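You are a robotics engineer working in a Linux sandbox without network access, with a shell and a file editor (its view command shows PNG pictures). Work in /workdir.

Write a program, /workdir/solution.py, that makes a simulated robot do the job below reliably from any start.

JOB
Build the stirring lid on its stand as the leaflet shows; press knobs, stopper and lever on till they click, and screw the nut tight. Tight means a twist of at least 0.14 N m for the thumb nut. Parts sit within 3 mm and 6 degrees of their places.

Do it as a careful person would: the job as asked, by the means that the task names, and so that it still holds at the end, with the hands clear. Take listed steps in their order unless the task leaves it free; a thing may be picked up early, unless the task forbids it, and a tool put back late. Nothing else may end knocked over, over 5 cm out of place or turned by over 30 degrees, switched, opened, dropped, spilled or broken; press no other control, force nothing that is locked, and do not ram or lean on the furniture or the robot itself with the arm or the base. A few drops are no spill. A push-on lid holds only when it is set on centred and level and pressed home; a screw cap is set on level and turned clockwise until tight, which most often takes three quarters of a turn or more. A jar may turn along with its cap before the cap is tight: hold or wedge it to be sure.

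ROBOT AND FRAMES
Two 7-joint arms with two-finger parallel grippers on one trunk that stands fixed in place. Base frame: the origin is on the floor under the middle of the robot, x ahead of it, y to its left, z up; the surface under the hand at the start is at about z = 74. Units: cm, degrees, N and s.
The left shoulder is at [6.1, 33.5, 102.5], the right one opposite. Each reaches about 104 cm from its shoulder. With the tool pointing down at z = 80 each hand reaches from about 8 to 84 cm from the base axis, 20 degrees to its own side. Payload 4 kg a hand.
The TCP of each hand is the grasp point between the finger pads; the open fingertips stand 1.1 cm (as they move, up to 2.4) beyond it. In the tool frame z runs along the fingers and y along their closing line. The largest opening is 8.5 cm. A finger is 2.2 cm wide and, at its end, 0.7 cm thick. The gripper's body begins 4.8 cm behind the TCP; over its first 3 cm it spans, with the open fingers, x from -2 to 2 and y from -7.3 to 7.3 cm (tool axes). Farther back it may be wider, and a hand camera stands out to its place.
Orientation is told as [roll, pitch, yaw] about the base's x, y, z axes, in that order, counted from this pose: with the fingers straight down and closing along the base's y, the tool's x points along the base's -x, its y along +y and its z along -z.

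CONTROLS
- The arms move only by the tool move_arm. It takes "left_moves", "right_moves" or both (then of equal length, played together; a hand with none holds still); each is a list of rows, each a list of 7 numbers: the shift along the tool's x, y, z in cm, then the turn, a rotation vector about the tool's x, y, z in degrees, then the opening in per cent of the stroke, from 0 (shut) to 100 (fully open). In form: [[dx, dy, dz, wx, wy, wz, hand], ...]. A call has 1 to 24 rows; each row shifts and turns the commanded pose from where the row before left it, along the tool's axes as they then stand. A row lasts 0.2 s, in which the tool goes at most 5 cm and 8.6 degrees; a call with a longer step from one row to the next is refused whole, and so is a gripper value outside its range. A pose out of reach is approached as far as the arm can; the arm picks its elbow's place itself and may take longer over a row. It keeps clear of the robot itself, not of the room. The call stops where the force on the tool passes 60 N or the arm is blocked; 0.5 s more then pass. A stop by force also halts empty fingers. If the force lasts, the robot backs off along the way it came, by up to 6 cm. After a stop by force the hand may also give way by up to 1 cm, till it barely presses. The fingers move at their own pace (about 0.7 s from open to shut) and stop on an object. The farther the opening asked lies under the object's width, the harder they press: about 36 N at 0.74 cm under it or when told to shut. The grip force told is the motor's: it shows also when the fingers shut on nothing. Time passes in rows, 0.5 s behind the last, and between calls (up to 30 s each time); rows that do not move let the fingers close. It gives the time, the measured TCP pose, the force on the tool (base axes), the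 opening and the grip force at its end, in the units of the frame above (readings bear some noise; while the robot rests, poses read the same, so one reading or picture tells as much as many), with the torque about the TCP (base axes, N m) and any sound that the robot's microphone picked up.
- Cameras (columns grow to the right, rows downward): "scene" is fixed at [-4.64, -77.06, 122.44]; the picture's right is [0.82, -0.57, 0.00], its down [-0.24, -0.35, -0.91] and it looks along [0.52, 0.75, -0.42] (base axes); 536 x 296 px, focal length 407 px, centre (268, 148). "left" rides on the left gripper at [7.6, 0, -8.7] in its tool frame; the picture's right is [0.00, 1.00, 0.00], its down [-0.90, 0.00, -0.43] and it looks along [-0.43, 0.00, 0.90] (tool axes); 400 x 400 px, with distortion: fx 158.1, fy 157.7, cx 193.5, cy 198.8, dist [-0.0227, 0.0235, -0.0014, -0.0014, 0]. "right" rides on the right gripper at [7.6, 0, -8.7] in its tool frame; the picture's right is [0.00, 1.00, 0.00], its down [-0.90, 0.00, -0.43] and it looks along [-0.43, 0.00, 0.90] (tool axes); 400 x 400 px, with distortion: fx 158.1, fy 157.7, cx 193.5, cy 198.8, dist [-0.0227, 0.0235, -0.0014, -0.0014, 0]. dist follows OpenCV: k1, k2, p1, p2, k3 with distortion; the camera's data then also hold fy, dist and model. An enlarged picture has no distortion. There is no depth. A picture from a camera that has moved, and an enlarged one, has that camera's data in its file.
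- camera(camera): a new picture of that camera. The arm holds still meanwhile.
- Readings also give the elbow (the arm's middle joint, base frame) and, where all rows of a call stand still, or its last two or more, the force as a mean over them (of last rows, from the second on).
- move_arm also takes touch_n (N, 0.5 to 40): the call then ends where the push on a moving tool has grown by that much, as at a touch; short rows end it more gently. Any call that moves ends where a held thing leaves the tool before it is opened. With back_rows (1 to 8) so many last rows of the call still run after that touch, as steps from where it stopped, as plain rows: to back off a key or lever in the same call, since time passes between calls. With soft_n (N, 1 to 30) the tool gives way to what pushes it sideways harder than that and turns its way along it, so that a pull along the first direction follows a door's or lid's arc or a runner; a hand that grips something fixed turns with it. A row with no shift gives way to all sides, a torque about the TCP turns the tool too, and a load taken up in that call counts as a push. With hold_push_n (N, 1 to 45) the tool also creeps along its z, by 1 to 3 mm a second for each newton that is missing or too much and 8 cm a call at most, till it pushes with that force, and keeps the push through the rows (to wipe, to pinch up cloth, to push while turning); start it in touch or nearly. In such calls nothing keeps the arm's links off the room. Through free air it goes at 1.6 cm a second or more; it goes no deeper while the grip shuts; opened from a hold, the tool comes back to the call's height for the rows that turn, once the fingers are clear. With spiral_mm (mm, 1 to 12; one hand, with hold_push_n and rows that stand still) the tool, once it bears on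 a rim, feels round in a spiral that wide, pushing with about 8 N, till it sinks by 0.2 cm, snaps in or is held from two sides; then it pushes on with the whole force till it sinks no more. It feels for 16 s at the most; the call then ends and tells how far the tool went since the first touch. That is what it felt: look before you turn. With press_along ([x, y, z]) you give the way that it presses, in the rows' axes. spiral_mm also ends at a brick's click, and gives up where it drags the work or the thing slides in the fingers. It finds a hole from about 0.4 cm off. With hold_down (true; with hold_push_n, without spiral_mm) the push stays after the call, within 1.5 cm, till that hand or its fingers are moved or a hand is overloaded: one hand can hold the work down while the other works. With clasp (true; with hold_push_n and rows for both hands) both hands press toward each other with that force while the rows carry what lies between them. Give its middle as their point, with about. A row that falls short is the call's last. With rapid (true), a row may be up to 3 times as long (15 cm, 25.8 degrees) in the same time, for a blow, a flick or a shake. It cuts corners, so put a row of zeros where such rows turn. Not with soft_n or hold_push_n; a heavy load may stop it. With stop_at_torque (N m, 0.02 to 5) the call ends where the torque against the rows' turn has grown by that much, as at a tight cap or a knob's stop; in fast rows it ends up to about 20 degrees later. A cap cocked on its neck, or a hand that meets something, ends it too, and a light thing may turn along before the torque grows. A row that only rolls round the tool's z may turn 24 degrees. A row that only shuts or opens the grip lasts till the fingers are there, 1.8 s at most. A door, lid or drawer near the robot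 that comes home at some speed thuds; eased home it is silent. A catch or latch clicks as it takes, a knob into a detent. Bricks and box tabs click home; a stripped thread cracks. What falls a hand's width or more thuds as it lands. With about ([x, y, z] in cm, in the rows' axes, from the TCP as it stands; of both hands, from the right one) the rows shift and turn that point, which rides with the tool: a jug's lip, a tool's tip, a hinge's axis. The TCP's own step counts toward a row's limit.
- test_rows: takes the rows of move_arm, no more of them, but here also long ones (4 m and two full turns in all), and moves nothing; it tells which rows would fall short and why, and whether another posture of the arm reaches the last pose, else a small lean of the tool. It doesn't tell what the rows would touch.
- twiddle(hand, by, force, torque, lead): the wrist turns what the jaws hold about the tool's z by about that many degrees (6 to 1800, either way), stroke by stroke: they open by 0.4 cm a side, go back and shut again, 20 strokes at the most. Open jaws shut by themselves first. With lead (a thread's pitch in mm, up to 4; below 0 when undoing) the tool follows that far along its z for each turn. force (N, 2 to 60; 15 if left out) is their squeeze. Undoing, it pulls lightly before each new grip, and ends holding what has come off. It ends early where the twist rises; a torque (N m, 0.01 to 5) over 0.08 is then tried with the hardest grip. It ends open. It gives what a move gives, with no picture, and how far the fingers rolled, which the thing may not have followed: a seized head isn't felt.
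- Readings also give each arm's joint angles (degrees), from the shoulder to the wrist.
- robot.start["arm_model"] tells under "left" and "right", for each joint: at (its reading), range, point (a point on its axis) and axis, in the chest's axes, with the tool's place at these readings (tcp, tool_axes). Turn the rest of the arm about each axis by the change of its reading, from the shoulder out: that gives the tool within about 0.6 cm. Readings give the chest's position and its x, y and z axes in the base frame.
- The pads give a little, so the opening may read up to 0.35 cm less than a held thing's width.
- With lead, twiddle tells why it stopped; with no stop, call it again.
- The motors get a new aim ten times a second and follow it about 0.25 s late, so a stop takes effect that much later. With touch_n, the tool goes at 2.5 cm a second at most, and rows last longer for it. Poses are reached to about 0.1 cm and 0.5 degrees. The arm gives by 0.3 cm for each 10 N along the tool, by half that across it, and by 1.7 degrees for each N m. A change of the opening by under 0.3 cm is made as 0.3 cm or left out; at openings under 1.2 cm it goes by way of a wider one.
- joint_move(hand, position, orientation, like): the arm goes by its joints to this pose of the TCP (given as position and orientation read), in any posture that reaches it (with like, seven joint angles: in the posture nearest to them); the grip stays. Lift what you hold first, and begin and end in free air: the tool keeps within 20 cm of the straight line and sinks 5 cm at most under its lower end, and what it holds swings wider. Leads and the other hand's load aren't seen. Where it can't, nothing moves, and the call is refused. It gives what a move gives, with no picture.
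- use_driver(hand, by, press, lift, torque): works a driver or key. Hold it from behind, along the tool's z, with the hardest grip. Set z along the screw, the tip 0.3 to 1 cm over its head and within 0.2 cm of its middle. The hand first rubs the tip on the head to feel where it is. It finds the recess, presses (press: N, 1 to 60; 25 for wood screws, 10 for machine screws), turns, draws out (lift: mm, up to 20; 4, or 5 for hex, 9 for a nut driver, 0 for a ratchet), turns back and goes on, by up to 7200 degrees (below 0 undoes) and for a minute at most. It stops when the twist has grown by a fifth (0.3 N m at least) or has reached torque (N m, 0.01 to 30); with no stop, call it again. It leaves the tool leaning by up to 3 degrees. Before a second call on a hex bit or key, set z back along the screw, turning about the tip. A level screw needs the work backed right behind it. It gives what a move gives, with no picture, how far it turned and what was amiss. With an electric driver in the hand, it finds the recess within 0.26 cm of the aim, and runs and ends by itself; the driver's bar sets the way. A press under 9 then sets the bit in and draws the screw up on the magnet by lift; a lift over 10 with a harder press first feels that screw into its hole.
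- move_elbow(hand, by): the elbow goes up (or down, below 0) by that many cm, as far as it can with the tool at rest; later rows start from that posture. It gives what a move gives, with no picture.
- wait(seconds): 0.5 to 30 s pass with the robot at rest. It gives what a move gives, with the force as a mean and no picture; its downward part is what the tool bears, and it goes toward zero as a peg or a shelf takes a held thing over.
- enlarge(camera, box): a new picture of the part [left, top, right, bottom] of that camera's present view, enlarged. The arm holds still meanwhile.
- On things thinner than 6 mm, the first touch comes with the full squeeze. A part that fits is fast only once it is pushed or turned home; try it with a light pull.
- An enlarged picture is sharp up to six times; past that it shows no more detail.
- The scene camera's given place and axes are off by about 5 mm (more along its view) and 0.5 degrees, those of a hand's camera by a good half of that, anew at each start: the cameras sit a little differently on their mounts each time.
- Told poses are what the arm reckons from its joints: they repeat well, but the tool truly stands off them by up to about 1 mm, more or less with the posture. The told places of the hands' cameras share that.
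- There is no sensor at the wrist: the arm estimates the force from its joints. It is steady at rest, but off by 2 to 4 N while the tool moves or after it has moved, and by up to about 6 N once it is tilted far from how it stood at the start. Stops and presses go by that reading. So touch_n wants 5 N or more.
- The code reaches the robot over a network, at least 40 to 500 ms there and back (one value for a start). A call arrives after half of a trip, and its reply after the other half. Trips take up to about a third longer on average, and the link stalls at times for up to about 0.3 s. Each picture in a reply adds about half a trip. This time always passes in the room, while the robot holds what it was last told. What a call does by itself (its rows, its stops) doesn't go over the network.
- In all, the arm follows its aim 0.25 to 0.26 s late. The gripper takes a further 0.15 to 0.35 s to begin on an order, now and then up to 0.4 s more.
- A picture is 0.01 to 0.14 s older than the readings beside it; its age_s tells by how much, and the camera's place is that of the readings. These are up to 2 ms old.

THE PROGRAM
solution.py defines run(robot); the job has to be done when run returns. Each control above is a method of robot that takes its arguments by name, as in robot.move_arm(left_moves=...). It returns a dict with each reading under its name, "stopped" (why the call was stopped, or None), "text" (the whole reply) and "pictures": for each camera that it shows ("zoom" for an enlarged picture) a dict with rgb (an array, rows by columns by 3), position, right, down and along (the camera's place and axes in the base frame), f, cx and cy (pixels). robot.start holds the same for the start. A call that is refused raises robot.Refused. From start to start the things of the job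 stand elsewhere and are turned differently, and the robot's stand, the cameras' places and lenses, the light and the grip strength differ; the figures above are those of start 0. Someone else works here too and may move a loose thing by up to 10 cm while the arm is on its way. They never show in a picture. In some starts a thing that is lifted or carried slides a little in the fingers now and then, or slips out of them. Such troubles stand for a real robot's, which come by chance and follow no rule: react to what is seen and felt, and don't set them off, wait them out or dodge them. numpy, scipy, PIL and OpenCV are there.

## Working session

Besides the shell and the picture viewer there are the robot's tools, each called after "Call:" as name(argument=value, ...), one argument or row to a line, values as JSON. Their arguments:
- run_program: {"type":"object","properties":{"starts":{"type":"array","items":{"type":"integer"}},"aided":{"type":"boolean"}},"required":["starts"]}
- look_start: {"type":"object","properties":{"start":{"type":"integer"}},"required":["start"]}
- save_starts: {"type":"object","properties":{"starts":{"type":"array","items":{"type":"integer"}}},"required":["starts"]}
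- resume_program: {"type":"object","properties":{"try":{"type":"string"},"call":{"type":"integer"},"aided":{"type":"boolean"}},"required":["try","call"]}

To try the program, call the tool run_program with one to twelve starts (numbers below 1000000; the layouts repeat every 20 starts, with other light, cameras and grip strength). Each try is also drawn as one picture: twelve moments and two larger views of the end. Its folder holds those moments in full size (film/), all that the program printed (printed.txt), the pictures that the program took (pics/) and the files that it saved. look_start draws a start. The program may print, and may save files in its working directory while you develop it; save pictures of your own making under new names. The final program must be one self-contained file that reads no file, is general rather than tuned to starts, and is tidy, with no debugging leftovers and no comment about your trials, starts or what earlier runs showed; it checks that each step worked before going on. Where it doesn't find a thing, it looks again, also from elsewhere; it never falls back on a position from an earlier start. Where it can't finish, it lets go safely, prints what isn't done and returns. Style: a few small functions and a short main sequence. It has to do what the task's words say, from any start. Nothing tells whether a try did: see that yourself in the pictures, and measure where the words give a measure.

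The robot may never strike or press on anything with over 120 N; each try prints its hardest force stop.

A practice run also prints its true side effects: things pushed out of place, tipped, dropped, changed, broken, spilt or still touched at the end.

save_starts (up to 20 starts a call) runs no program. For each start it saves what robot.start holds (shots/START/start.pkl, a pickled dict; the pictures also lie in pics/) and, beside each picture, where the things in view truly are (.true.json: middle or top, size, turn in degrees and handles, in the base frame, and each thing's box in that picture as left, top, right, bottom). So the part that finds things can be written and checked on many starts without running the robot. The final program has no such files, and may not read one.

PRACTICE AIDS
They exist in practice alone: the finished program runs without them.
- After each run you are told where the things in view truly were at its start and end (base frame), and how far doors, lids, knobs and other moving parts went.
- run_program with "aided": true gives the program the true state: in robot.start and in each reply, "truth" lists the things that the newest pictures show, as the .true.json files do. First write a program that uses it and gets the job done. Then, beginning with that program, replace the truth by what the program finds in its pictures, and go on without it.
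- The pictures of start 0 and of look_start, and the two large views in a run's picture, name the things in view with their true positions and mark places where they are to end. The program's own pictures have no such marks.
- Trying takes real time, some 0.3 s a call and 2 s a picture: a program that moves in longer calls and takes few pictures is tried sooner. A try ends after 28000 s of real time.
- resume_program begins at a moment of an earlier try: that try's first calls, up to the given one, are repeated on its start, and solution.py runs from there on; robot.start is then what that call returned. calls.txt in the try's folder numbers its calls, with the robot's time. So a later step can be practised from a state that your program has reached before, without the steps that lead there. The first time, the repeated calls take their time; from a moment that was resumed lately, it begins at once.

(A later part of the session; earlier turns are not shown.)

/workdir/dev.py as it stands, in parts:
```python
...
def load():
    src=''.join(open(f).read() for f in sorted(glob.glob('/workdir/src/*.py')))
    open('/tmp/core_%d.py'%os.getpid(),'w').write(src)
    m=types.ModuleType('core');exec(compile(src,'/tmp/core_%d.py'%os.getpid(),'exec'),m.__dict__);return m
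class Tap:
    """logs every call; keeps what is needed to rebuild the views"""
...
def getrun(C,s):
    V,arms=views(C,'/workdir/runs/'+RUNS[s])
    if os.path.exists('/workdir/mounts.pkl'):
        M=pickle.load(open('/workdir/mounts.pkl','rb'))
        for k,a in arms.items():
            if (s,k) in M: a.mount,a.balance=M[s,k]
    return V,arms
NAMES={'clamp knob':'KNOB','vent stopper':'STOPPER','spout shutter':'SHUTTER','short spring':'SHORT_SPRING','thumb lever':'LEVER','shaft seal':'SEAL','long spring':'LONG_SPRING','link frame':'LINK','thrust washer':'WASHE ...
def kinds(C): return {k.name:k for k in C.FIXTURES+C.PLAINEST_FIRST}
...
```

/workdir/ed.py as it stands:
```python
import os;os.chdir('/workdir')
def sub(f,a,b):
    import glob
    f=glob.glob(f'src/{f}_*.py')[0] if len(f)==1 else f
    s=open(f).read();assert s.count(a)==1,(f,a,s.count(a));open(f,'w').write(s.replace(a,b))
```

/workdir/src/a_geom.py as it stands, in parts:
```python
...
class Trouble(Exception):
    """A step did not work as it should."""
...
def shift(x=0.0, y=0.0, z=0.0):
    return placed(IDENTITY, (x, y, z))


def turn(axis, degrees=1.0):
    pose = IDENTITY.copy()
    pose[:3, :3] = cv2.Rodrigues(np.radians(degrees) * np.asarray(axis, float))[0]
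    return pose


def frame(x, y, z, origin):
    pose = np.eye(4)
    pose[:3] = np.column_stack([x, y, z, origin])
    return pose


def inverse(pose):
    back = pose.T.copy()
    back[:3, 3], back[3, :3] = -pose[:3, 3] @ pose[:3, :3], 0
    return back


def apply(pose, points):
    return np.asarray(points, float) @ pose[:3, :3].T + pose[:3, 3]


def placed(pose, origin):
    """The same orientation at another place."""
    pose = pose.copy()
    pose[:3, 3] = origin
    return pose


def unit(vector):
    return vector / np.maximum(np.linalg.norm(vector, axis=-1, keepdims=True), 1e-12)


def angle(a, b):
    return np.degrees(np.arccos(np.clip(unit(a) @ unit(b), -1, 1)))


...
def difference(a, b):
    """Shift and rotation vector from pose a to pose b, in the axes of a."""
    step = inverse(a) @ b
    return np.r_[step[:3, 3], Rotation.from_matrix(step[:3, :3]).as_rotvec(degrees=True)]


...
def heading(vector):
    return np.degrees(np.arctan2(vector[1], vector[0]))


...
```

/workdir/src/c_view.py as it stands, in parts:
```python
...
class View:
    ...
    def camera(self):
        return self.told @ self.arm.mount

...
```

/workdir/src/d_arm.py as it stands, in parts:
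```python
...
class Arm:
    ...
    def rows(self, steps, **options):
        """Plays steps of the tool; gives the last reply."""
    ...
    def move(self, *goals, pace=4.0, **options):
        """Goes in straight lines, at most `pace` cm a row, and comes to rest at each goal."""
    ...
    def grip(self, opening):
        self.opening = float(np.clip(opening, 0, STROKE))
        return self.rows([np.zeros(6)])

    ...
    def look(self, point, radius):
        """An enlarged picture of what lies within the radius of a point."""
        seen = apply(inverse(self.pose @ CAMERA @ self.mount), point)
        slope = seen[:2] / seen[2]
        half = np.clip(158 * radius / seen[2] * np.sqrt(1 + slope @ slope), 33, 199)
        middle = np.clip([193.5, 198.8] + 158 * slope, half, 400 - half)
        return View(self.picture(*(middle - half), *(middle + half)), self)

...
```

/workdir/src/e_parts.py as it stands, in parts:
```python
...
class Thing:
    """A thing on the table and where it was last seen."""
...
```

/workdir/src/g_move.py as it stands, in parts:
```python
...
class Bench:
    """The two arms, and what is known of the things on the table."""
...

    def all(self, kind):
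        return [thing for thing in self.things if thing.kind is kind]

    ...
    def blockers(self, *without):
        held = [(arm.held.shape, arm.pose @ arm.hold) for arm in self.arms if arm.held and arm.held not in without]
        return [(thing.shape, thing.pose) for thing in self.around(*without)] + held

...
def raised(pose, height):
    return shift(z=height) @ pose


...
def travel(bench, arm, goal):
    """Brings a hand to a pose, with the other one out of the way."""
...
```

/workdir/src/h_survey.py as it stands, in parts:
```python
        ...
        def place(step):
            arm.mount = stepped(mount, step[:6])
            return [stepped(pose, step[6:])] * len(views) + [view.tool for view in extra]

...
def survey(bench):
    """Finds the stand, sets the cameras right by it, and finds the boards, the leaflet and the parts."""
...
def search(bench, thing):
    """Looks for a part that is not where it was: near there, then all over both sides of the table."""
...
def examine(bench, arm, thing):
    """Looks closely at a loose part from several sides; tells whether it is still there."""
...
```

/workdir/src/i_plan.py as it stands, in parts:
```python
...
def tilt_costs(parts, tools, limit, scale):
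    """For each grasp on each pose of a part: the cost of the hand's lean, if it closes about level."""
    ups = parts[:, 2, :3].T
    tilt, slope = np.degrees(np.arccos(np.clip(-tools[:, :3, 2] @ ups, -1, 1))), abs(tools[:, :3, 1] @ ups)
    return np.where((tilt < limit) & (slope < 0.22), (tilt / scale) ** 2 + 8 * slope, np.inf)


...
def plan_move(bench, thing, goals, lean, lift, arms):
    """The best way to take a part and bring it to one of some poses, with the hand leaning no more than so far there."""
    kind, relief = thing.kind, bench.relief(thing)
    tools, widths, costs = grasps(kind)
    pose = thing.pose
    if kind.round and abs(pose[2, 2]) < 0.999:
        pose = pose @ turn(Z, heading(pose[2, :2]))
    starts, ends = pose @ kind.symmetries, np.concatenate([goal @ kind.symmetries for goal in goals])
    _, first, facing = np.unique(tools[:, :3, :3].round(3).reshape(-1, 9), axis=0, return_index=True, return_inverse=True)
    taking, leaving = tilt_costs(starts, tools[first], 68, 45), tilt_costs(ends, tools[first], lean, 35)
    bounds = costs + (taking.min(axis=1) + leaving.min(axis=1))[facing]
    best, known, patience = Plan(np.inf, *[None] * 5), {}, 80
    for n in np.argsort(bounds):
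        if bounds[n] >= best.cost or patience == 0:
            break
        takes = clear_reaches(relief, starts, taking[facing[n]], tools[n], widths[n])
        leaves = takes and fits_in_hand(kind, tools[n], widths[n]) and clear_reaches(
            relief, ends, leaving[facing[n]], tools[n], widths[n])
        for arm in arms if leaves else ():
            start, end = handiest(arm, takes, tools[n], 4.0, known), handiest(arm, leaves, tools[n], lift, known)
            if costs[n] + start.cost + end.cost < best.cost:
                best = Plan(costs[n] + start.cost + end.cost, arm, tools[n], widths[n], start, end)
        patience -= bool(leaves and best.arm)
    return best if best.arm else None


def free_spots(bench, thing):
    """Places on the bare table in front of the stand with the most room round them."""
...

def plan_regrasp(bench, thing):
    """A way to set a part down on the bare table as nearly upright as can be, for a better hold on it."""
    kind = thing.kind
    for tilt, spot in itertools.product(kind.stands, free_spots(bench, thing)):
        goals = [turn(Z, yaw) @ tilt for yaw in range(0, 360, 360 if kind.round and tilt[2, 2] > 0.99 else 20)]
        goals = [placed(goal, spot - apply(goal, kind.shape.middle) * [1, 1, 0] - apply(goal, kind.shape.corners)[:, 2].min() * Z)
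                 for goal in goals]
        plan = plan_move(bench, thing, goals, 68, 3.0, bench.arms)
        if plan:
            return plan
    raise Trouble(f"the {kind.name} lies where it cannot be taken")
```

```bash
cd /workdir && python3 - <<'E'
from ed import sub
s=open('src/i_plan.py').read()
a=s.index('def plan_regrasp')
s=s[:a]+'''def plan_regrasp(bench, thing):
    """A way to set a part down on the bare table, upright or else with its top toward the robot, for a better hold."""
    kind, spots = thing.kind, free_spots(bench, thing)
    upright = [[turn(Z, yaw) @ tilt for yaw in range(0, 360, 360 if kind.round and tilt[2, 2] > 0.99 else 30)]
               for tilt in kind.stands if tilt[2, 2] > 0.5]
    lying = [[turn(Z, yaw - heading(tilt[:3, 2])) @ tilt for tilt in kind.stands if tilt[2, 2] < 0.5 for yaw in yaws]
             for yaws in ((165, 180, 195), range(0, 360, 30))]
    for turns, spot in itertools.product(filter(None, upright + lying), spots):
        goals = [placed(pose, spot - apply(pose, kind.shape.middle) * [1, 1, 0] - apply(pose, kind.shape.corners)[:, 2].min() * Z)
                 for pose in turns]
        plan = plan_move(bench, thing, goals, 68, 3.0, bench.arms)
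        if plan:
            return plan
    raise Trouble(f"the {kind.name} lies where it cannot be taken")
'''
open('src/i_plan.py','w').write(s)
sub('i','''    taking, leaving = tilt_costs(starts, tools[first], 68, 45), tilt_costs(ends, tools[first], lean, 35)''',
'''    taking, leaving = tilt_costs(starts, tools[first], 68, 45), tilt_costs(ends, tools[first], lean, 0.6 * lean)''')
sub('g','''    def all(self, kind):''','''    def seat_pose(self, seat):
        return self.one(seat.base).pose @ seat.pose

    def all(self, kind):''')
E
cat > src/j_work.py <<'E'


# --------------------------------------------------------------------------------------- handling

def lower(arm, goal, touch=6.0, pace=0.25):
    """Goes down to a pose unless something is touched first; gives how far above it the hand is."""
    arm.move(goal, pace=pace, touch_n=touch)
    return arm.pose[2, 3] - goal[2, 3]


def locate(bench, thing):
    """Makes sure of where and how a loose part lies, and looks for it if it is gone."""
    for _ in range(3):
        if thing.pose is not None:
            side = 1 if thing.middle[1] > 0 else -1
            if any(examine(bench, arm, thing) for arm in bench.arms[::side]):
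                return
        search(bench, thing)
    raise Trouble(f"the {thing.kind.name} cannot be made out")


def take(bench, thing, plan):
    """Picks a part up, after a last look at it from just above."""
    arm, shape = plan.arm, thing.shape
    arm.grip(plan.start.opening)
    travel(bench, arm, raised(plan.start.part @ plan.grasp, 4.0))
    view = arm.look(thing.middle, shape.radius + 1.0)
    seen, share = fit(shape, plan.start.part, [view], SLIDING, blockers=bench.blockers(thing))
    if share < 0.3 or np.linalg.norm(apply(seen, shape.middle) - thing.middle) > 0.5:
        raise Trouble(f"the {thing.kind.name} is not where it was")
    tool = seen @ plan.grasp
    arm.move(raised(tool, 2.5))
    if lower(arm, tool) > 0.2:
        arm.move(raised(tool, 4.0))
        raise Trouble(f"the fingers met something beside the {thing.kind.name}")
    arm.grip(0)
    ahead, _, deeper = difference(arm.pose, tool)[:3]
    arm.held, arm.hold, arm.gripped = thing, shift(ahead, 0, deeper) @ inverse(plan.grasp), arm.width
    thing.pose = None
    if not -0.55 < arm.width - plan.width < 0.25:
        let_go(arm, plan.start.opening)
        raise Trouble(f"the {thing.kind.name} was not gripped as planned")
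    arm.move(raised(arm.pose, 3.5), pace=1.0)
    check_hold(bench, arm)


def check_hold(bench, arm):
    """Looks at the part in the fingers and corrects where it is taken to be."""
    thing, pose = arm.held, arm.pose @ arm.hold
    if arm.width < arm.gripped - 0.4:
        thing.pose, arm.held = raised(pose, bench.table - pose[2, 3]), None
        raise Trouble(f"the {thing.kind.name} slipped out of the fingers")
    middle = apply(pose, thing.shape.middle)
    view = arm.look(middle, thing.shape.radius + 0.5)
    ray, across = unit(middle - view.camera[:3, 3]), arm.pose[:3, 1]
    axes = frame(unit(np.cross(across, ray)), across, np.cross(unit(np.cross(across, ray)), across), middle)
    seen, share = fit(thing.shape, pose, [view], (0.5, 0.05, 0.005, 0.05, 2.0, 0.05), axes, reach=0.3)
    arm.hold = inverse(arm.pose) @ seen
    return share


def let_go(arm, opening):
    """Opens the fingers and lifts them clear."""
    arm.held.pose, arm.held = arm.pose @ arm.hold, None
    arm.grip(opening)
    arm.move(raised(arm.pose, 4.0), pace=1.0)


def set_down(bench, plan):
    arm = plan.arm
    travel(bench, arm, raised(plan.end.part @ inverse(arm.hold), 3.0))
    check_hold(bench, arm)
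    tool = plan.end.part @ inverse(arm.hold)
    arm.move(raised(tool, 0.7))
    lower(arm, raised(tool, -0.15), pace=0.12)
    let_go(arm, plan.end.opening)


def fetch(bench, thing, seat):
    """Takes a part so that it can go straight down on its seat, standing it up on the table first if need be."""
    for _ in range(6):
        locate(bench, thing)
        plan = plan_move(bench, thing, [bench.seat_pose(seat)], 22, seat.lead + 2.5, bench.arms)
        if plan:
            take(bench, thing, plan)
            return plan
        plan = plan_regrasp(bench, thing)
        take(bench, thing, plan)
        set_down(bench, plan)
    raise Trouble(f"the {thing.kind.name} does not stay upright")


def sight_base(bench, arm, seat):
    """Looks at what a part goes on, and corrects its place."""
    base = bench.one(seat.base)
    view = arm.look(apply(base.pose, base.shape.middle), base.shape.radius)
    pose, share = fit(base.shape, base.pose, [view], SLIDING, reach=0.3, blockers=bench.blockers(base))
    if share > 0.3:
        base.pose = pose


def insert(bench, seat, plan):
    """Brings the part in hand over its seat and down on it."""
    arm = plan.arm
    spin = inverse(bench.seat_pose(seat)) @ plan.end.part

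    def tool_at(height):
        return raised(bench.seat_pose(seat) @ spin @ inverse(arm.hold), height)

    travel(bench, arm, tool_at(seat.lead + 2.5))
    for height in (seat.lead + 0.6, seat.lead + 0.3):
        sight_base(bench, arm, seat)
        check_hold(bench, arm)
        arm.move(tool_at(height))
    short = lower(arm, tool_at(0.0), pace=0.15)
    if short > seat.lead - 0.3:
        arm.rows(np.zeros((2, 6)), hold_push_n=8.0, spiral_mm=4.0, press_along=(-Z @ arm.pose[:3, :3]).tolist())
        short = lower(arm, raised(arm.pose, tool_at(0.0)[2, 3] - arm.pose[2, 3]), pace=0.15)
    if seat.click:
        lower(arm, raised(arm.pose, -1.5), touch=35.0, pace=0.15)
        arm.move(raised(arm.pose, 0.0))
    let_go(arm, plan.end.opening)


def install(bench, seat):
    thing = min((thing for thing in bench.all(seat.kind) if not thing.fitted),
                key=lambda thing: np.inf if thing.pose is None else -thing.pose[2, 2])
    plan = fetch(bench, thing, seat)
    insert(bench, seat, plan)
    thing.fitted, thing.pose = True, bench.seat_pose(seat)
E
python3 - <<'E'
from ed import sub
sub('d','self.held, self.hold = None, None','self.held, self.hold, self.gripped = None, None, 0.0')
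E
cat > dev_run.py <<'E'
"""dev harness: traces, state snapshots; config in cfg.py (RESUME=(run, seat index), UNTIL)"""
import dev,numpy as np,os,pickle,time,functools,traceback,cfg
C=dev.load();np.set_printoptions(precision=2,suppress=True,linewidth=200)
K=dev.kinds(C);SH={id(k.shape):n for n,k in K.items()};TN={getattr(C,v).name:k for k,v in dev.NAMES.items()}
def ps(T,shape=None):
    m=T[:3,3] if shape is None else C.apply(T,shape.middle)
    return '%s t%.1f y%.1f'%(m,C.angle(T[:3,2],C.Z),C.heading(T[:3,0]))
def desc(p):
    if not p: return None
    a,b=p.start.part@p.grasp,p.end.part@p.grasp
    return '%s %.1f w%.1f pick(%.1f tilt %.0f yaw %.0f o%.1f) place(%.1f tilt %.0f yaw %.0f o%.1f) end tilt %.0f'%(p.arm.side[0],p.cost,p.width,p.start.cost,C.angle(a[:3,2],-C.Z),C.heading(-a[:3,0]),p.start.opening,p.end.cost,C.angle(b[:3,2],-C.Z),C.heading(-b[:3,0]),p.end.opening,C.angle(p.end.part[:3,2],C.Z))
def save(b,r,name):
    D=dict(n=r.n,table=b.table,readings={k:v for k,v in b.arms[0].readings.items() if k.startswith(('left_','right_'))},model={k:r.start[k] for k in('arm_model','chest position')},
      arms=[{k:v for k,v in vars(a).items() if k in('opening','mount','balance','shunned')} for a in b.arms],things=[(t.kind.name,{k:v for k,v in vars(t).items() if k not in('kind','shape')}) for t in b.things])
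    pickle.dump(D,open(f'state_{name}.pkl','wb'));print('STATE',name,'call',r.n,'cpu %.0f'%time.process_time(),file=r.log,flush=True)
def restore(r,path):
    D=pickle.load(open(path,'rb'));r.start={**r.start,**D['readings'],**D['model']};r.last.update(r.start);b=C.Bench(r);r.n=D['n'];b.table=D['table'];b.unseen=0.
    for a,d in zip(b.arms,D['arms']): vars(a).update(d)
    for n,d in D['things']: t=C.Thing(K[n]);vars(t).update(d);b.things.append(t)
    return b
def trace(r):
    stack=[]
    def true(name,m):
        T=[t for t in r.last.get('truth') or [] if t['name']==TN.get(name)]
        if not T: return ''
        t=min(T,key=lambda t:np.linalg.norm(t['centre']-m));return 'ERR %s true t%d y%d'%(m-t['centre'],t['tilt'],t['yaw'])
    def wrap(name,show=None):
        f=getattr(C,name,None)
        if f is None: return
        def g(*a,**k):
            stack.append(name);old=r.tag
            if not show: r.tag=name
            try: out=f(*a,**k)
            except C.Trouble as e:
                if not getattr(e,'told',0): print('   TROUBLE',name,e,file=r.log,flush=True);e.told=1
                raise
            finally: stack.pop();r.tag=old
            if show:
                s=show(out,*a,**k)
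                if s is not None: print('  ',name,s,file=r.log,flush=True)
            return out
        setattr(C,name,g)
    def sfit(out,shape,pose,views,*a,**k):
        if {'recognise','find_fixture','find_leaflet'}&set(stack): return None
        n=SH.get(id(shape),'?');m=C.apply(out[0],shape.middle)
        return '%s %.2f %s moved %s %s'%(n,out[1],ps(out[0],shape),m-C.apply(pose,shape.middle),true(n,m))
    wrap('fit',sfit)
    wrap('recognise',lambda out,kind,*a,**k:None if out[1]<.25 and 'survey' in stack else '%s %.2f %s %s'%(kind.name,out[1],ps(out[0],kind.shape),true(kind.name,C.apply(out[0],kind.shape.middle))))
    wrap('plan_move',lambda out,*a,**k:desc(out));wrap('lower',lambda out,*a,**k:'%.2f'%out);wrap('hole_shows',lambda out,*a,**k:'%.2f'%out)
    for n in cfg.TAGS: wrap(n)
def run(robot):
    r=dev.Tap(robot);trace(r)
    try:
        if cfg.RESUME: b=restore(r,'/workdir/runs/%s/state_%d.pkl'%cfg.RESUME);first=cfg.RESUME[1]
        else: b=C.Bench(r);C.survey(b);first=0
        for i in range(first,cfg.UNTIL):
            save(b,r,i);print('=====',i,C.SEATS[i].kind.name,file=r.log)
            C.install(b,C.SEATS[i])
        save(b,r,cfg.UNTIL)
    except C.Trouble as e: print('trouble',e)
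    finally: r.save()
E
cat > cfg.py <<'E'
RESUME=None
UNTIL=15
TAGS='survey search examine take check_hold let_go set_down insert sight_base travel'.split()
E
cat > show.py <<'E'
"""show.py run [first seat [last seat]] : condensed call log"""
import sys,re,glob
run=glob.glob('/workdir/runs/'+sys.argv[1]+'*')[-1];a=int(sys.argv[2]) if len(sys.argv)>2 else -1;b=int(sys.argv[3]) if len(sys.argv)>3 else (a if a>=0 else 99)
cur=-1
for l in open(run+'/calls.log'):
    l=l.rstrip()
    if l.startswith('====='): cur=int(l.split()[1])
    if not a<=cur<=b: continue
    w=l.split()
    if w[0].isdigit():
        if w[2]=='enlarge' or (w[1] in('travel','survey','examine','search') and l.endswith(' ')==False and re.search(r'\] [\d.]+$',l)): continue
        l=re.sub(r'move_arm ([lr])=\((\d+),\[.*?\],([\d.]+)\)',r'\1\2',l)
    print(l[:330])
E
python3 -c "import dev_run"
```

```text
(no output)
```

Call:
run_program(
  starts=[0],
  aided=true,
)

```text
start 0: the program ran to its end; ended at 975 s after 621 calls; force stops 0; side effects: none; picture: runs/014_start0/film.png
truly, at the start (base frame, cm): stirring paddle middle [52.0, 27.0, 81.9], turned -90.0 degrees; pouring lid middle [37.8, 28.7, 76.6], turned -100.0 degrees; spout shutter middle [47.4, -17.9, 76.4], turned -90.0 degrees; short spring middle [39.4, -18.8, 75.8], turned -166.0 degrees; link frame middle [52.0, 37.8, 76.3], turned -90.0 degrees; shaft seal middle [41.9, -12.7, 75.6], turned -90.0 degrees; long spring middle [45.9, -24.2, 76.1], turned -135.0 degrees; thrust washer middle [47.4, -12.7, 76.1], turned -90.0 degrees; drive bar middle [53.4, -13.2, 75.7], turned -123.0 degrees; clamp knob middle [34.9, -7.1, 75.0], turned 96.0 degrees; clamp knob middle [42.4, -16.4, 75.9], turned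 35.0 degrees; clamp knob middle [36.4, -23.1, 76.2], turned -90.0 degrees; clamp knob middle [31.2, -29.6, 74.7], turned 162.0 degrees; vent stopper middle [52.4, -36.7, 74.7], turned -90.0 degrees; thumb lever middle [52.4, -26.0, 76.7], turned -90.0 degrees; thumb nut middle [34.9, -17.4, 76.0], turned -65.0 degrees
truly, at the end (base frame, cm): stirring paddle middle [48.0, 4.0, 81.8], turned -90.0 degrees; pouring lid middle [48.0, 1.4, 82.9], turned -90.0 degrees; spout shutter middle [48.1, 8.1, 84.5], turned -90.0 degrees; short spring middle [48.0, -5.1, 84.0], turned -153.0 degrees; link frame middle [52.0, 37.8, 76.3], turned -90.0 degrees; shaft seal middle [41.8, -12.8, 75.6], turned -89.0 degrees; long spring middle [45.9, -24.2, 76.1], turned -135.0 degrees; thrust washer middle [47.4, -12.7, 76.1], turned -90.0 degrees; drive bar middle [53.4, -13.2, 75.7], turned -123.0 degrees; clamp knob middle [51.8, 1.0, 83.8], turned 159.0 degrees; clamp knob middle [44.2, 1.1, 83.8], turned -101.0 degrees; clamp knob middle [51.9, 7.0, 83.8], turned -19.0 degrees; clamp knob middle [44.3, 7.1, 83.8], turned -143.0 degrees; vent stopper middle [51.6, 4.0, 83.9], turned 168.0 degrees; thumb lever middle [48.0, -3.1, 84.3], turned -91.0 degrees; thumb nut middle [34.9, -17.4, 76.0], turned -65.0 degrees
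trouble the seal was not gripped as planned
```

```bash
cd /workdir && python3 show.py 014 -1 2
```

```text
   fit stand 0.35 [47.69  2.5  78.45] t0.0 y89.9 moved [ 0.13 -0.07  0.  ]
   fit stand 0.84 [47.69  2.5  78.45] t0.0 y-90.1 moved [ 0.13 -0.07  0.  ]
   fit stand 0.35 [47.69  2.5  78.45] t0.0 y89.9 moved [ 0.11 -0.45  0.  ]
   fit stand 0.83 [47.69  2.5  78.45] t0.0 y-90.1 moved [ 0.11 -0.45  0.  ]
   fit stand 0.35 [47.69  2.5  78.45] t0.0 y89.9 moved [ 0.13 -0.07  0.  ]
   fit stand 0.83 [47.69  2.5  78.45] t0.0 y-90.1 moved [ 0.13 -0.07  0.  ]
   fit stand 0.03 [37.03 31.26 78.45] t0.0 y124.8 moved [-0.65 -0.66 -0.  ]
   fit stand 0.02 [37.21 31.76 78.45] t0.0 y-59.7 moved [-0.47 -0.15 -0.  ]
   fit stand 0.03 [36.97 31.77 78.45] t0.0 y132.7 moved [-0.73 -0.84  0.  ]
   fit stand 0.01 [37.13 32.72 78.45] t0.0 y-52.1 moved [-0.56  0.11  0.  ]
   fit stand 0.03 [38.58 33.09 78.45] t0.0 y112.6 moved [-0.27  0.51  0.  ]
   fit stand 0.03 [38.41 33.44 78.45] t0.0 y-65.1 moved [-0.44  0.86  0.  ]
   fit stand 0.03 [20.28  5.65 78.45] t0.0 y72.7 moved [-0.66 -0.83  0.  ]
   fit stand 0.03 [21.79  6.13 78.45] t0.0 y-122.2 moved [ 0.85 -0.35 -0.  ]
   fit stand 0.05 [21.65  6.72 78.45] t0.0 y126.5 moved [-0.04  0.27  0.  ]
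   fit stand 0.04 [20.74  6.86 78.45] t0.0 y-49.0 moved [-0.95  0.42 -0.  ]
   fit stand 0.07 [23.39  6.53 78.45] t0.0 y38.1 moved [ 1.7   0.09 -0.  ]
   fit stand 0.04 [21.63  6.59 78.45] t0.0 y-128.3 moved [-0.05  0.15  0.  ]
   fit stand 0.09 [19.08  4.14 78.45] t0.0 y100.2 moved [-1.21  0.99  0.  ]
   fit stand 0.03 [20.62  3.32 78.45] t0.0 y-65.6 moved [0.34 0.17 0.  ]
   fit stand 0.02 [22.5   3.38 78.45] t0.0 y58.1 moved [0.43 0.46 0.  ]
   fit stand 0.06 [21.59  3.74 78.45] t0.0 y-130.5 moved [-0.47  0.82 -0.  ]
   fit stand 0.03 [20.03  3.64 78.45] t0.0 y112.1 moved [-0.74  0.56  0.  ]
   fit stand 0.04 [21.19  2.99 78.45] t0.0 y-56.6 moved [ 0.42 -0.09 -0.  ]
   fit leaflet 0.50 [67.64 -4.27 88.8 ] t0.0 y-0.3 moved [ 0.11 -1.29 -0.  ]
   fit leaflet 0.65 [67.66  0.85 88.8 ] t0.0 y-0.4 moved [ 0.14  2.37 -0.  ]
   fit leaflet 0.95 [67.67  1.34 88.8 ] t0.0 y-0.3 moved [ 0.14  1.32 -0.  ]
   fit leaflet 0.95 [67.67  1.34 88.8 ] t0.0 y-0.3 moved [ 0.14 -0.14 -0.  ]
   fit leaflet 0.95 [67.67  1.35 88.8 ] t0.0 y-0.3 moved [ 0.14 -1.67 -0.  ]
   fit leaflet 0.62 [67.69  5.57 88.8 ] t0.0 y-0.4 moved [0.16 1.09 0.  ]
   fit leaflet 0.62 [67.69  5.57 88.8 ] t0.0 y-0.4 moved [ 0.16 -0.45  0.  ]
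   fit leaflet 0.62 [67.71  7.96 88.8 ] t0.0 y-0.4 moved [ 0.18  0.49 -0.  ]
   fit leaflet 0.62 [67.71  7.97 88.8 ] t0.0 y-0.4 moved [ 0.18 -1.05  0.  ]
   fit leaflet 0.63 [67.71  8.73 88.8 ] t0.0 y-0.3 moved [ 0.18 -1.75  0.  ]
   fit board of large parts 0.36 [ 42.17 -24.33  75.73] t0.0 y-0.1 moved [-0.7  -0.36  0.  ]
   fit board of large parts 0.09 [ 42.79 -24.19  75.73] t0.0 y4.9 moved [-1.99 -0.31 -0.  ]
   fit board of large parts 0.36 [ 42.17 -24.32  75.73] t0.0 y-0.1 moved [-1.34 -0.47 -0.  ]
   fit board of large parts 0.05 [ 43.83 -23.41  75.73] t0.0 y-17.9 moved [-1.    0.16 -0.  ]
   fit board of large parts 0.05 [ 45.17 -24.29  75.73] t0.0 y-1.0 moved [ 1.01 -0.57  0.  ]
   fit board of large parts 0.36 [ 42.17 -24.33  75.73] t0.0 y-0.1 moved [-1.25  0.09 -0.  ]
   fit board of large parts 0.61 [44.77 31.89 75.73] t0.0 y0.4 moved [-0.61 -1.62 -0.  ]
   fit board of large parts 0.36 [51.07 31.94 75.73] t0.0 y0.4 moved [-0.84 -1.21 -0.  ]
   fit board of large parts 0.36 [50.75 31.93 75.73] t0.0 y0.4 moved [-1.79 -0.63 -0.  ]
   fit board of large parts 0.36 [51.08 31.94 75.73] t0.0 y0.4 moved [-0.19 -1.78 -0.  ]
   fit board of large parts 0.37 [50.8  31.93 75.73] t0.0 y0.4 moved [-1.75 -0.63 -0.  ]
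   fit board of large parts 0.02 [46.77 35.   75.73] t0.0 y18.0 moved [-0.15 -1.31 -0.  ]
   fit board of small parts 0.91 [ 43.98 -20.44  75.34] t0.0 y0.0 moved [ 0.09  0.83 -0.  ]
   fit board of small parts 0.91 [ 43.98 -20.44  75.34] t0.0 y0.0 moved [-0.46  0.87 -0.  ]
   fit board of small parts 0.91 [ 43.98 -20.44  75.34] t0.0 y0.0 moved [-0.46  0.87 -0.  ]
   fit board of small parts 0.91 [ 43.98 -20.44  75.34] t0.0 y0.0 moved [-0.47  0.31 -0.  ]
   fit board of small parts 0.91 [ 43.98 -20.44  75.34] t0.0 y0.0 moved [-0.46  0.87 -0.  ]
   fit board of small parts 0.91 [ 43.99 -20.44  75.34] t0.0 y0.0 moved [-1.02 -0.24 -0.  ]
   fit board of small parts 0.00 [53.51 20.95 75.34] t0.0 y-30.0 moved [0. 0. 0.]
   fit board of small parts 0.03 [51.88 22.95 75.34] t0.0 y-13.7 moved [-0.1  -0.08  0.  ]
   fit board of small parts 0.05 [54.33 23.22 75.34] t0.0 y-35.0 moved [ 2.11  0.61 -0.  ]
   fit board of small parts 0.03 [51.35 23.39 75.34] t0.0 y-16.7 moved [-0.09  0.15  0.  ]
   fit board of small parts 0.09 [46.47 21.48 75.34] t0.0 y6.1 moved [-1.14 -0.01 -0.  ]
   fit board of small parts 0.06 [51.25 21.41 75.34] t0.0 y42.9 moved [0.63 0.17 0.  ]
   fit leaflet 0.69 [67.93 -3.02 88.94] t0.0 y-0.2 moved [ 0.17 -0.32  0.  ]
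   fit leaflet 0.68 [67.94 -1.04 88.94] t0.0 y-0.2 moved [0.17 0.21 0.  ]
   fit leaflet 0.78 [67.94  1.51 88.94] t0.0 y-0.2 moved [0.18 1.21 0.  ]
   fit leaflet 0.78 [67.94  1.59 88.94] t0.0 y-0.2 moved [ 0.18 -0.16  0.  ]
   fit leaflet 0.79 [67.95  1.88 88.94] t0.0 y-0.2 moved [ 0.19 -1.41  0.  ]
   fit leaflet 0.65 [67.96  3.65 88.94] t0.0 y-0.2 moved [ 0.19 -1.11  0.  ]
   fit leaflet 0.61 [67.97  7.79 88.94] t0.0 y-0.2 moved [0.21 1.49 0.  ]
   fit leaflet 0.63 [67.97  9.02 88.94] t0.0 y-0.2 moved [0.21 1.26 0.  ]
   fit leaflet 0.62 [67.97  9.05 88.94] t0.0 y-0.2 moved [ 0.21 -0.25  0.  ]
   fit leaflet 0.62 [67.97  9.05 88.94] t0.0 y-0.2 moved [ 0.21 -1.71  0.  ]
   recognise lid 0.82 [37.86 28.67 76.7 ] t0.0 y-99.5 ERR [ 0.06 -0.03  0.1 ] true t0 y-100
   recognise link frame 0.69 [51.89 37.72 76.45] t0.0 y90.4 ERR [-0.11 -0.08  0.15] true t0 y-90
   recognise paddle 0.59 [52.02 26.96 81.96] t0.0 y90.5 ERR [ 0.02 -0.04  0.06] true t0 y-90
   recognise lever 0.89 [ 52.36 -25.95  76.84] t0.0 y-89.9 ERR [-0.04  0.05  0.14] true t0 y-90
   recognise drive bar 0.75 [ 53.36 -13.18  75.84] t0.0 y57.3 ERR [-0.04  0.02  0.14] true t0 y-123
   recognise knob 0.76 [34.98 -7.06 75.12] t0.0 y5.8 ERR [0.08 0.04 0.12] true t0 y96
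   recognise knob 0.73 [ 36.44 -23.04  76.32] t0.0 y7.7 ERR [0.04 0.06 0.12] true t0 y-90
   recognise knob 0.81 [ 42.38 -16.39  76.13] t90.0 y-144.4 ERR [-0.02  0.01  0.23] true t90 y35
   recognise knob 0.74 [ 31.28 -29.61  74.93] t90.0 y-102.5 ERR [ 0.08 -0.01  0.23] true t90 y162
   recognise seal 0.42 [ 41.91 -12.68  75.74] t0.0 y10.4 ERR [0.01 0.02 0.14] true t0 y-90
   recognise washer 0.67 [ 47.39 -12.68  76.24] t0.0 y1.6 ERR [-0.01  0.02  0.14] true t0 y-90
   recognise shutter 0.73 [ 47.36 -17.86  76.59] t0.0 y89.9 ERR [-0.04  0.04  0.19] true t0 y-90
   recognise thumb nut 0.97 [ 34.94 -17.38  76.18] t180.0 y178.0 ERR [0.04 0.02 0.18] true t0 y-65
   recognise stopper 0.61 [ 52.37 -36.66  74.8 ] t90.0 y172.9 ERR [-0.03  0.04  0.1 ] true t90 y-90
   recognise long spring 0.90 [ 45.93 -24.15  76.16] t0.0 y0.3 ERR [0.03 0.05 0.06] true t0 y-135
   recognise short spring 0.94 [ 39.41 -18.77  75.9 ] t0.0 y38.2 ERR [0.01 0.03 0.1 ] true t0 y-166
STATE 0 call 92 cpu 31
===== 0 paddle
   recognise paddle 0.58 [52.07 26.96 81.92] t0.2 y90.4 ERR [ 0.07 -0.04  0.02] true t0 y-90
   plan_move l 0.1 w0.8 pick(0.0 tilt 0 yaw 60 o2.0) place(0.0 tilt 0 yaw 60 o2.0) end tilt 0
102 take l1 -> [55.4,20.13,93.53] [-0.1,0.0,44.9] [1.0,1.4,1.5] 2.04
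   fit paddle 0.85 [52.07 26.96 81.92] t0.2 y-89.6 moved [ 0.  0. -0.] ERR [ 0.07 -0.04  0.02] true t0 y-90
105 take l2 -> [52.1,27.0,90.18] [0.1,0.0,60.4] [-1.4,1.1,0.4] 2.04
106 take l11 touch_n=6.0 -> [52.13,26.97,87.65] [0.1,0.0,60.4] [0.2,1.0,1.6] 2.04
   lower -0.07
107 take l1 -> [52.09,27.01,87.76] [-0.2,0.0,60.4] [-1.8,1.3,2.9] 0.81
108 take l5 -> [52.13,26.96,91.19] [-0.4,0.0,60.4] [-0.3,0.0,-1.5] 0.81
   fit paddle 0.82 [52.16 26.88 85.34] t0.5 y-89.6 moved [ 0.01 -0.03 -0.01] ERR [ 0.06 -0.02 -0.06] true t0 y-90
   fit stand 0.77 [47.98  2.81 78.59] t0.0 y-89.9 moved [ 0.06  0.03 -0.  ]
   fit paddle 0.62 [47.87  4.05 86.16] t0.2 y-90.0 moved [ 0.03 -0.03 -0.  ] ERR [ 0.07  0.05 -0.04] true t0 y-90
113 insert l2 -> [47.94,4.19,90.02] [0.1,0.1,60.0] [-0.3,0.0,1.8] 0.81
   fit stand 0.78 [47.99  2.81 78.59] t0.0 y-89.9 moved [ 0.01  0.01 -0.  ]
   fit paddle 0.60 [47.94  4.14 84.18] t0.3 y-90.0 moved [-0.    0.04  0.02] ERR [ 0.04  0.04 -0.02] true t0 y-90
116 insert l2 -> [47.96,4.05,89.71] [0.1,-0.4,60.0] [-0.6,0.1,1.3] 0.81
117 insert l16 touch_n=6.0 -> [47.95,4.04,87.55] [0.0,-0.4,60.0] [0.1,0.0,3.3] 0.81
   lower 0.02
118 let_go l1 -> [47.95,4.03,87.44] [0.0,-0.4,60.5] [0.9,-0.3,2.2] 1.99
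119 let_go l6 -> [47.98,4.04,91.5] [0.0,-0.4,60.5] [0.8,0.8,-1.6] 1.99
STATE 1 call 119 cpu 34
===== 1 lid
   recognise lid 0.74 [37.87 28.68 76.7 ] t0.0 y-99.6 ERR [ 0.07 -0.02  0.1 ] true t0 y-100
   plan_move l 0.2 w2.2 pick(0.2 tilt 0 yaw -10 o3.4) place(0.0 tilt 0 yaw 0 o3.4) end tilt 0
130 take l1 -> [42.24,19.31,89.92] [0.1,-0.3,30.0] [0.1,0.1,0.1] 3.39
   fit lid 0.78 [37.84 28.69 76.7 ] t0.0 y-99.8 moved [-0.04  0.01 -0.  ] ERR [ 0.04 -0.01  0.1 ] true t0 y-100
134 take l2 -> [38.23,31.27,81.53] [0.1,0.1,-9.6] [0.5,1.4,1.9] 3.39
135 take l12 touch_n=6.0 -> [38.24,31.28,78.97] [0.1,0.1,-9.6] [0.4,0.2,2.4] 3.39
   lower -0.05
136 take l1 -> [38.25,31.27,78.99] [0.1,0.1,-10.1] [0.5,0.6,3.0] 2.21
137 take l5 -> [38.25,31.29,82.43] [0.2,0.1,-10.1] [-0.8,0.7,-1.4] 2.21
   fit lid 0.54 [37.86 28.69 80.16] t1.7 y-100.1 moved [0.05 0.01 0.03] ERR [ 0.06 -0.01  0.16] true t0 y-100
   fit stand 0.95 [47.97  2.81 78.59] t0.0 y-89.9 moved [-0.02 -0.01 -0.  ]
   fit lid 0.48 [48.04  1.34 92.23] t0.9 y-89.6 moved [-0.01 -0.03 -0.01] ERR [0.04 0.04 0.13] true t1 y-89
144 insert l2 -> [47.86,4.06,92.75] [0.1,-0.9,-0.1] [1.2,0.0,-0.2] 2.21
   fit stand 0.81 [48.02  2.82 78.59] t0.0 y-89.8 moved [ 0.05  0.01 -0.  ]
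   fit lid 0.44 [47.98  1.39 90.5 ] t2.0 y-90.1 moved [ 0.02 -0.01  0.02] ERR [ 0.08 -0.01  0.1 ] true t1 y-90
147 insert l2 -> [47.94,4.12,92.4] [0.1,1.3,0.4] [0.2,0.1,-0.6] 2.21
148 insert l24 touch_n=6.0 -> [47.91,4.09,88.74] [0.1,1.3,0.4] [-0.1,-0.1,0.5] 2.21
149 insert l24 touch_n=6.0 -> [47.84,4.08,85.27] [0.0,0.7,0.3] [0.8,0.6,1.5] 2.21
150 insert l2 touch_n=6.0 -> [47.85,4.08,85.26] [0.0,0.8,0.4] [0.0,1.3,5.7] 2.21
   lower 0.17
151 let_go l1 -> [47.83,4.08,85.25] [-0.1,0.9,0.4] [-0.4,0.0,0.8] 3.39
152 let_go l5 -> [47.86,4.12,89.03] [-0.1,0.8,0.4] [-0.3,-0.2,-0.1] 3.44
STATE 2 call 152 cpu 38
===== 2 knob
   recognise knob 0.58 [34.96 -7.2  75.12] t180.0 y-159.7 ERR [ 0.06 -0.1   0.12] true t0 y96
   hole_shows -0.39
   plan_move r 0.5 w1.5 pick(0.2 tilt 0 yaw -85 o2.7) place(0.2 tilt 0 yaw -60 o2.7) end tilt 0
167 take r1 -> [40.75,-18.37,81.99] [-0.3,-0.1,-15.0] [1.4,-1.2,-0.1] 2.77
   fit knob 0.55 [34.89 -7.04 75.12] t0.0 y-123.4 moved [-0.07  0.17 -0.  ] ERR [-0.01  0.06  0.12] true t0 y96
171 take r6 -> [35.03,-6.88,79.34] [0.0,0.0,-123.5] [1.9,-0.1,0.6] 2.77
172 take r11 touch_n=6.0 -> [34.93,-6.96,76.84] [0.0,0.0,-123.4] [1.8,-0.7,1.1] 2.72
   lower -0.02
173 take r1 -> [34.93,-6.96,76.85] [0.0,0.0,-123.4] [1.8,-0.7,1.0] 1.48
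174 take r5 -> [34.88,-7.02,80.36] [0.0,0.0,-123.4] [1.0,-0.6,0.1] 1.48
   fit knob 0.44 [34.76 -7.03 78.62] t2.6 y-123.4 moved [-0.07  0.06 -0.01] ERR [-0.04  0.07  0.12] true t0 y96
   fit lid 0.88 [47.84  1.5  82.84] t0.0 y-89.3 moved [-0.18  0.08  0.  ] ERR [-0.06  0.   -0.06] true t0 y-89
   fit knob 0.51 [51.74  1.1  87.23] t0.2 y-59.6 moved [ 0.02  0.04 -0.02] ERR [-0.16 -0.    0.13] true t3 y160
181 insert r2 -> [51.58,1.33,87.0] [0.1,-2.8,-59.1] [1.4,-1.3,1.2] 1.48
   fit lid 0.85 [47.83  1.5  82.84] t0.0 y-89.3 moved [-0.01  0.    0.  ] ERR [-0.07  0.   -0.06] true t0 y-89
   fit knob 0.43 [51.66  1.16 85.29] t1.5 y-59.1 moved [ 0.06 -0.03  0.04] ERR [-0.04  0.06  0.09] true t3 y160
184 insert r2 -> [51.71,1.39,86.79] [0.1,-1.4,-59.6] [1.5,0.1,1.5] 1.48
185 insert r11 touch_n=6.0 -> [51.58,1.37,85.76] [0.3,-1.4,-59.1] [1.1,-1.0,6.9] 1.48
   lower 0.33
186 insert r12 touch_n=35.0 -> [51.61,1.34,85.61] [0.5,-1.5,-59.1] [-5.2,-5.0,27.5] 1.48  heard: snap
   lower 1.35
187 insert r2 -> [51.61,1.35,85.61] [0.5,-1.5,-59.1] [-5.2,-4.9,27.5] 1.48
188 let_go r1 -> [51.63,1.36,85.59] [0.5,-1.5,-59.1] [0.1,-0.5,0.7] 2.69
189 let_go r6 -> [51.6,1.36,87.82] [-0.1,-1.2,-59.1] [1.7,-2.4,-0.5] 2.69
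STATE 3 call 189 cpu 41
```

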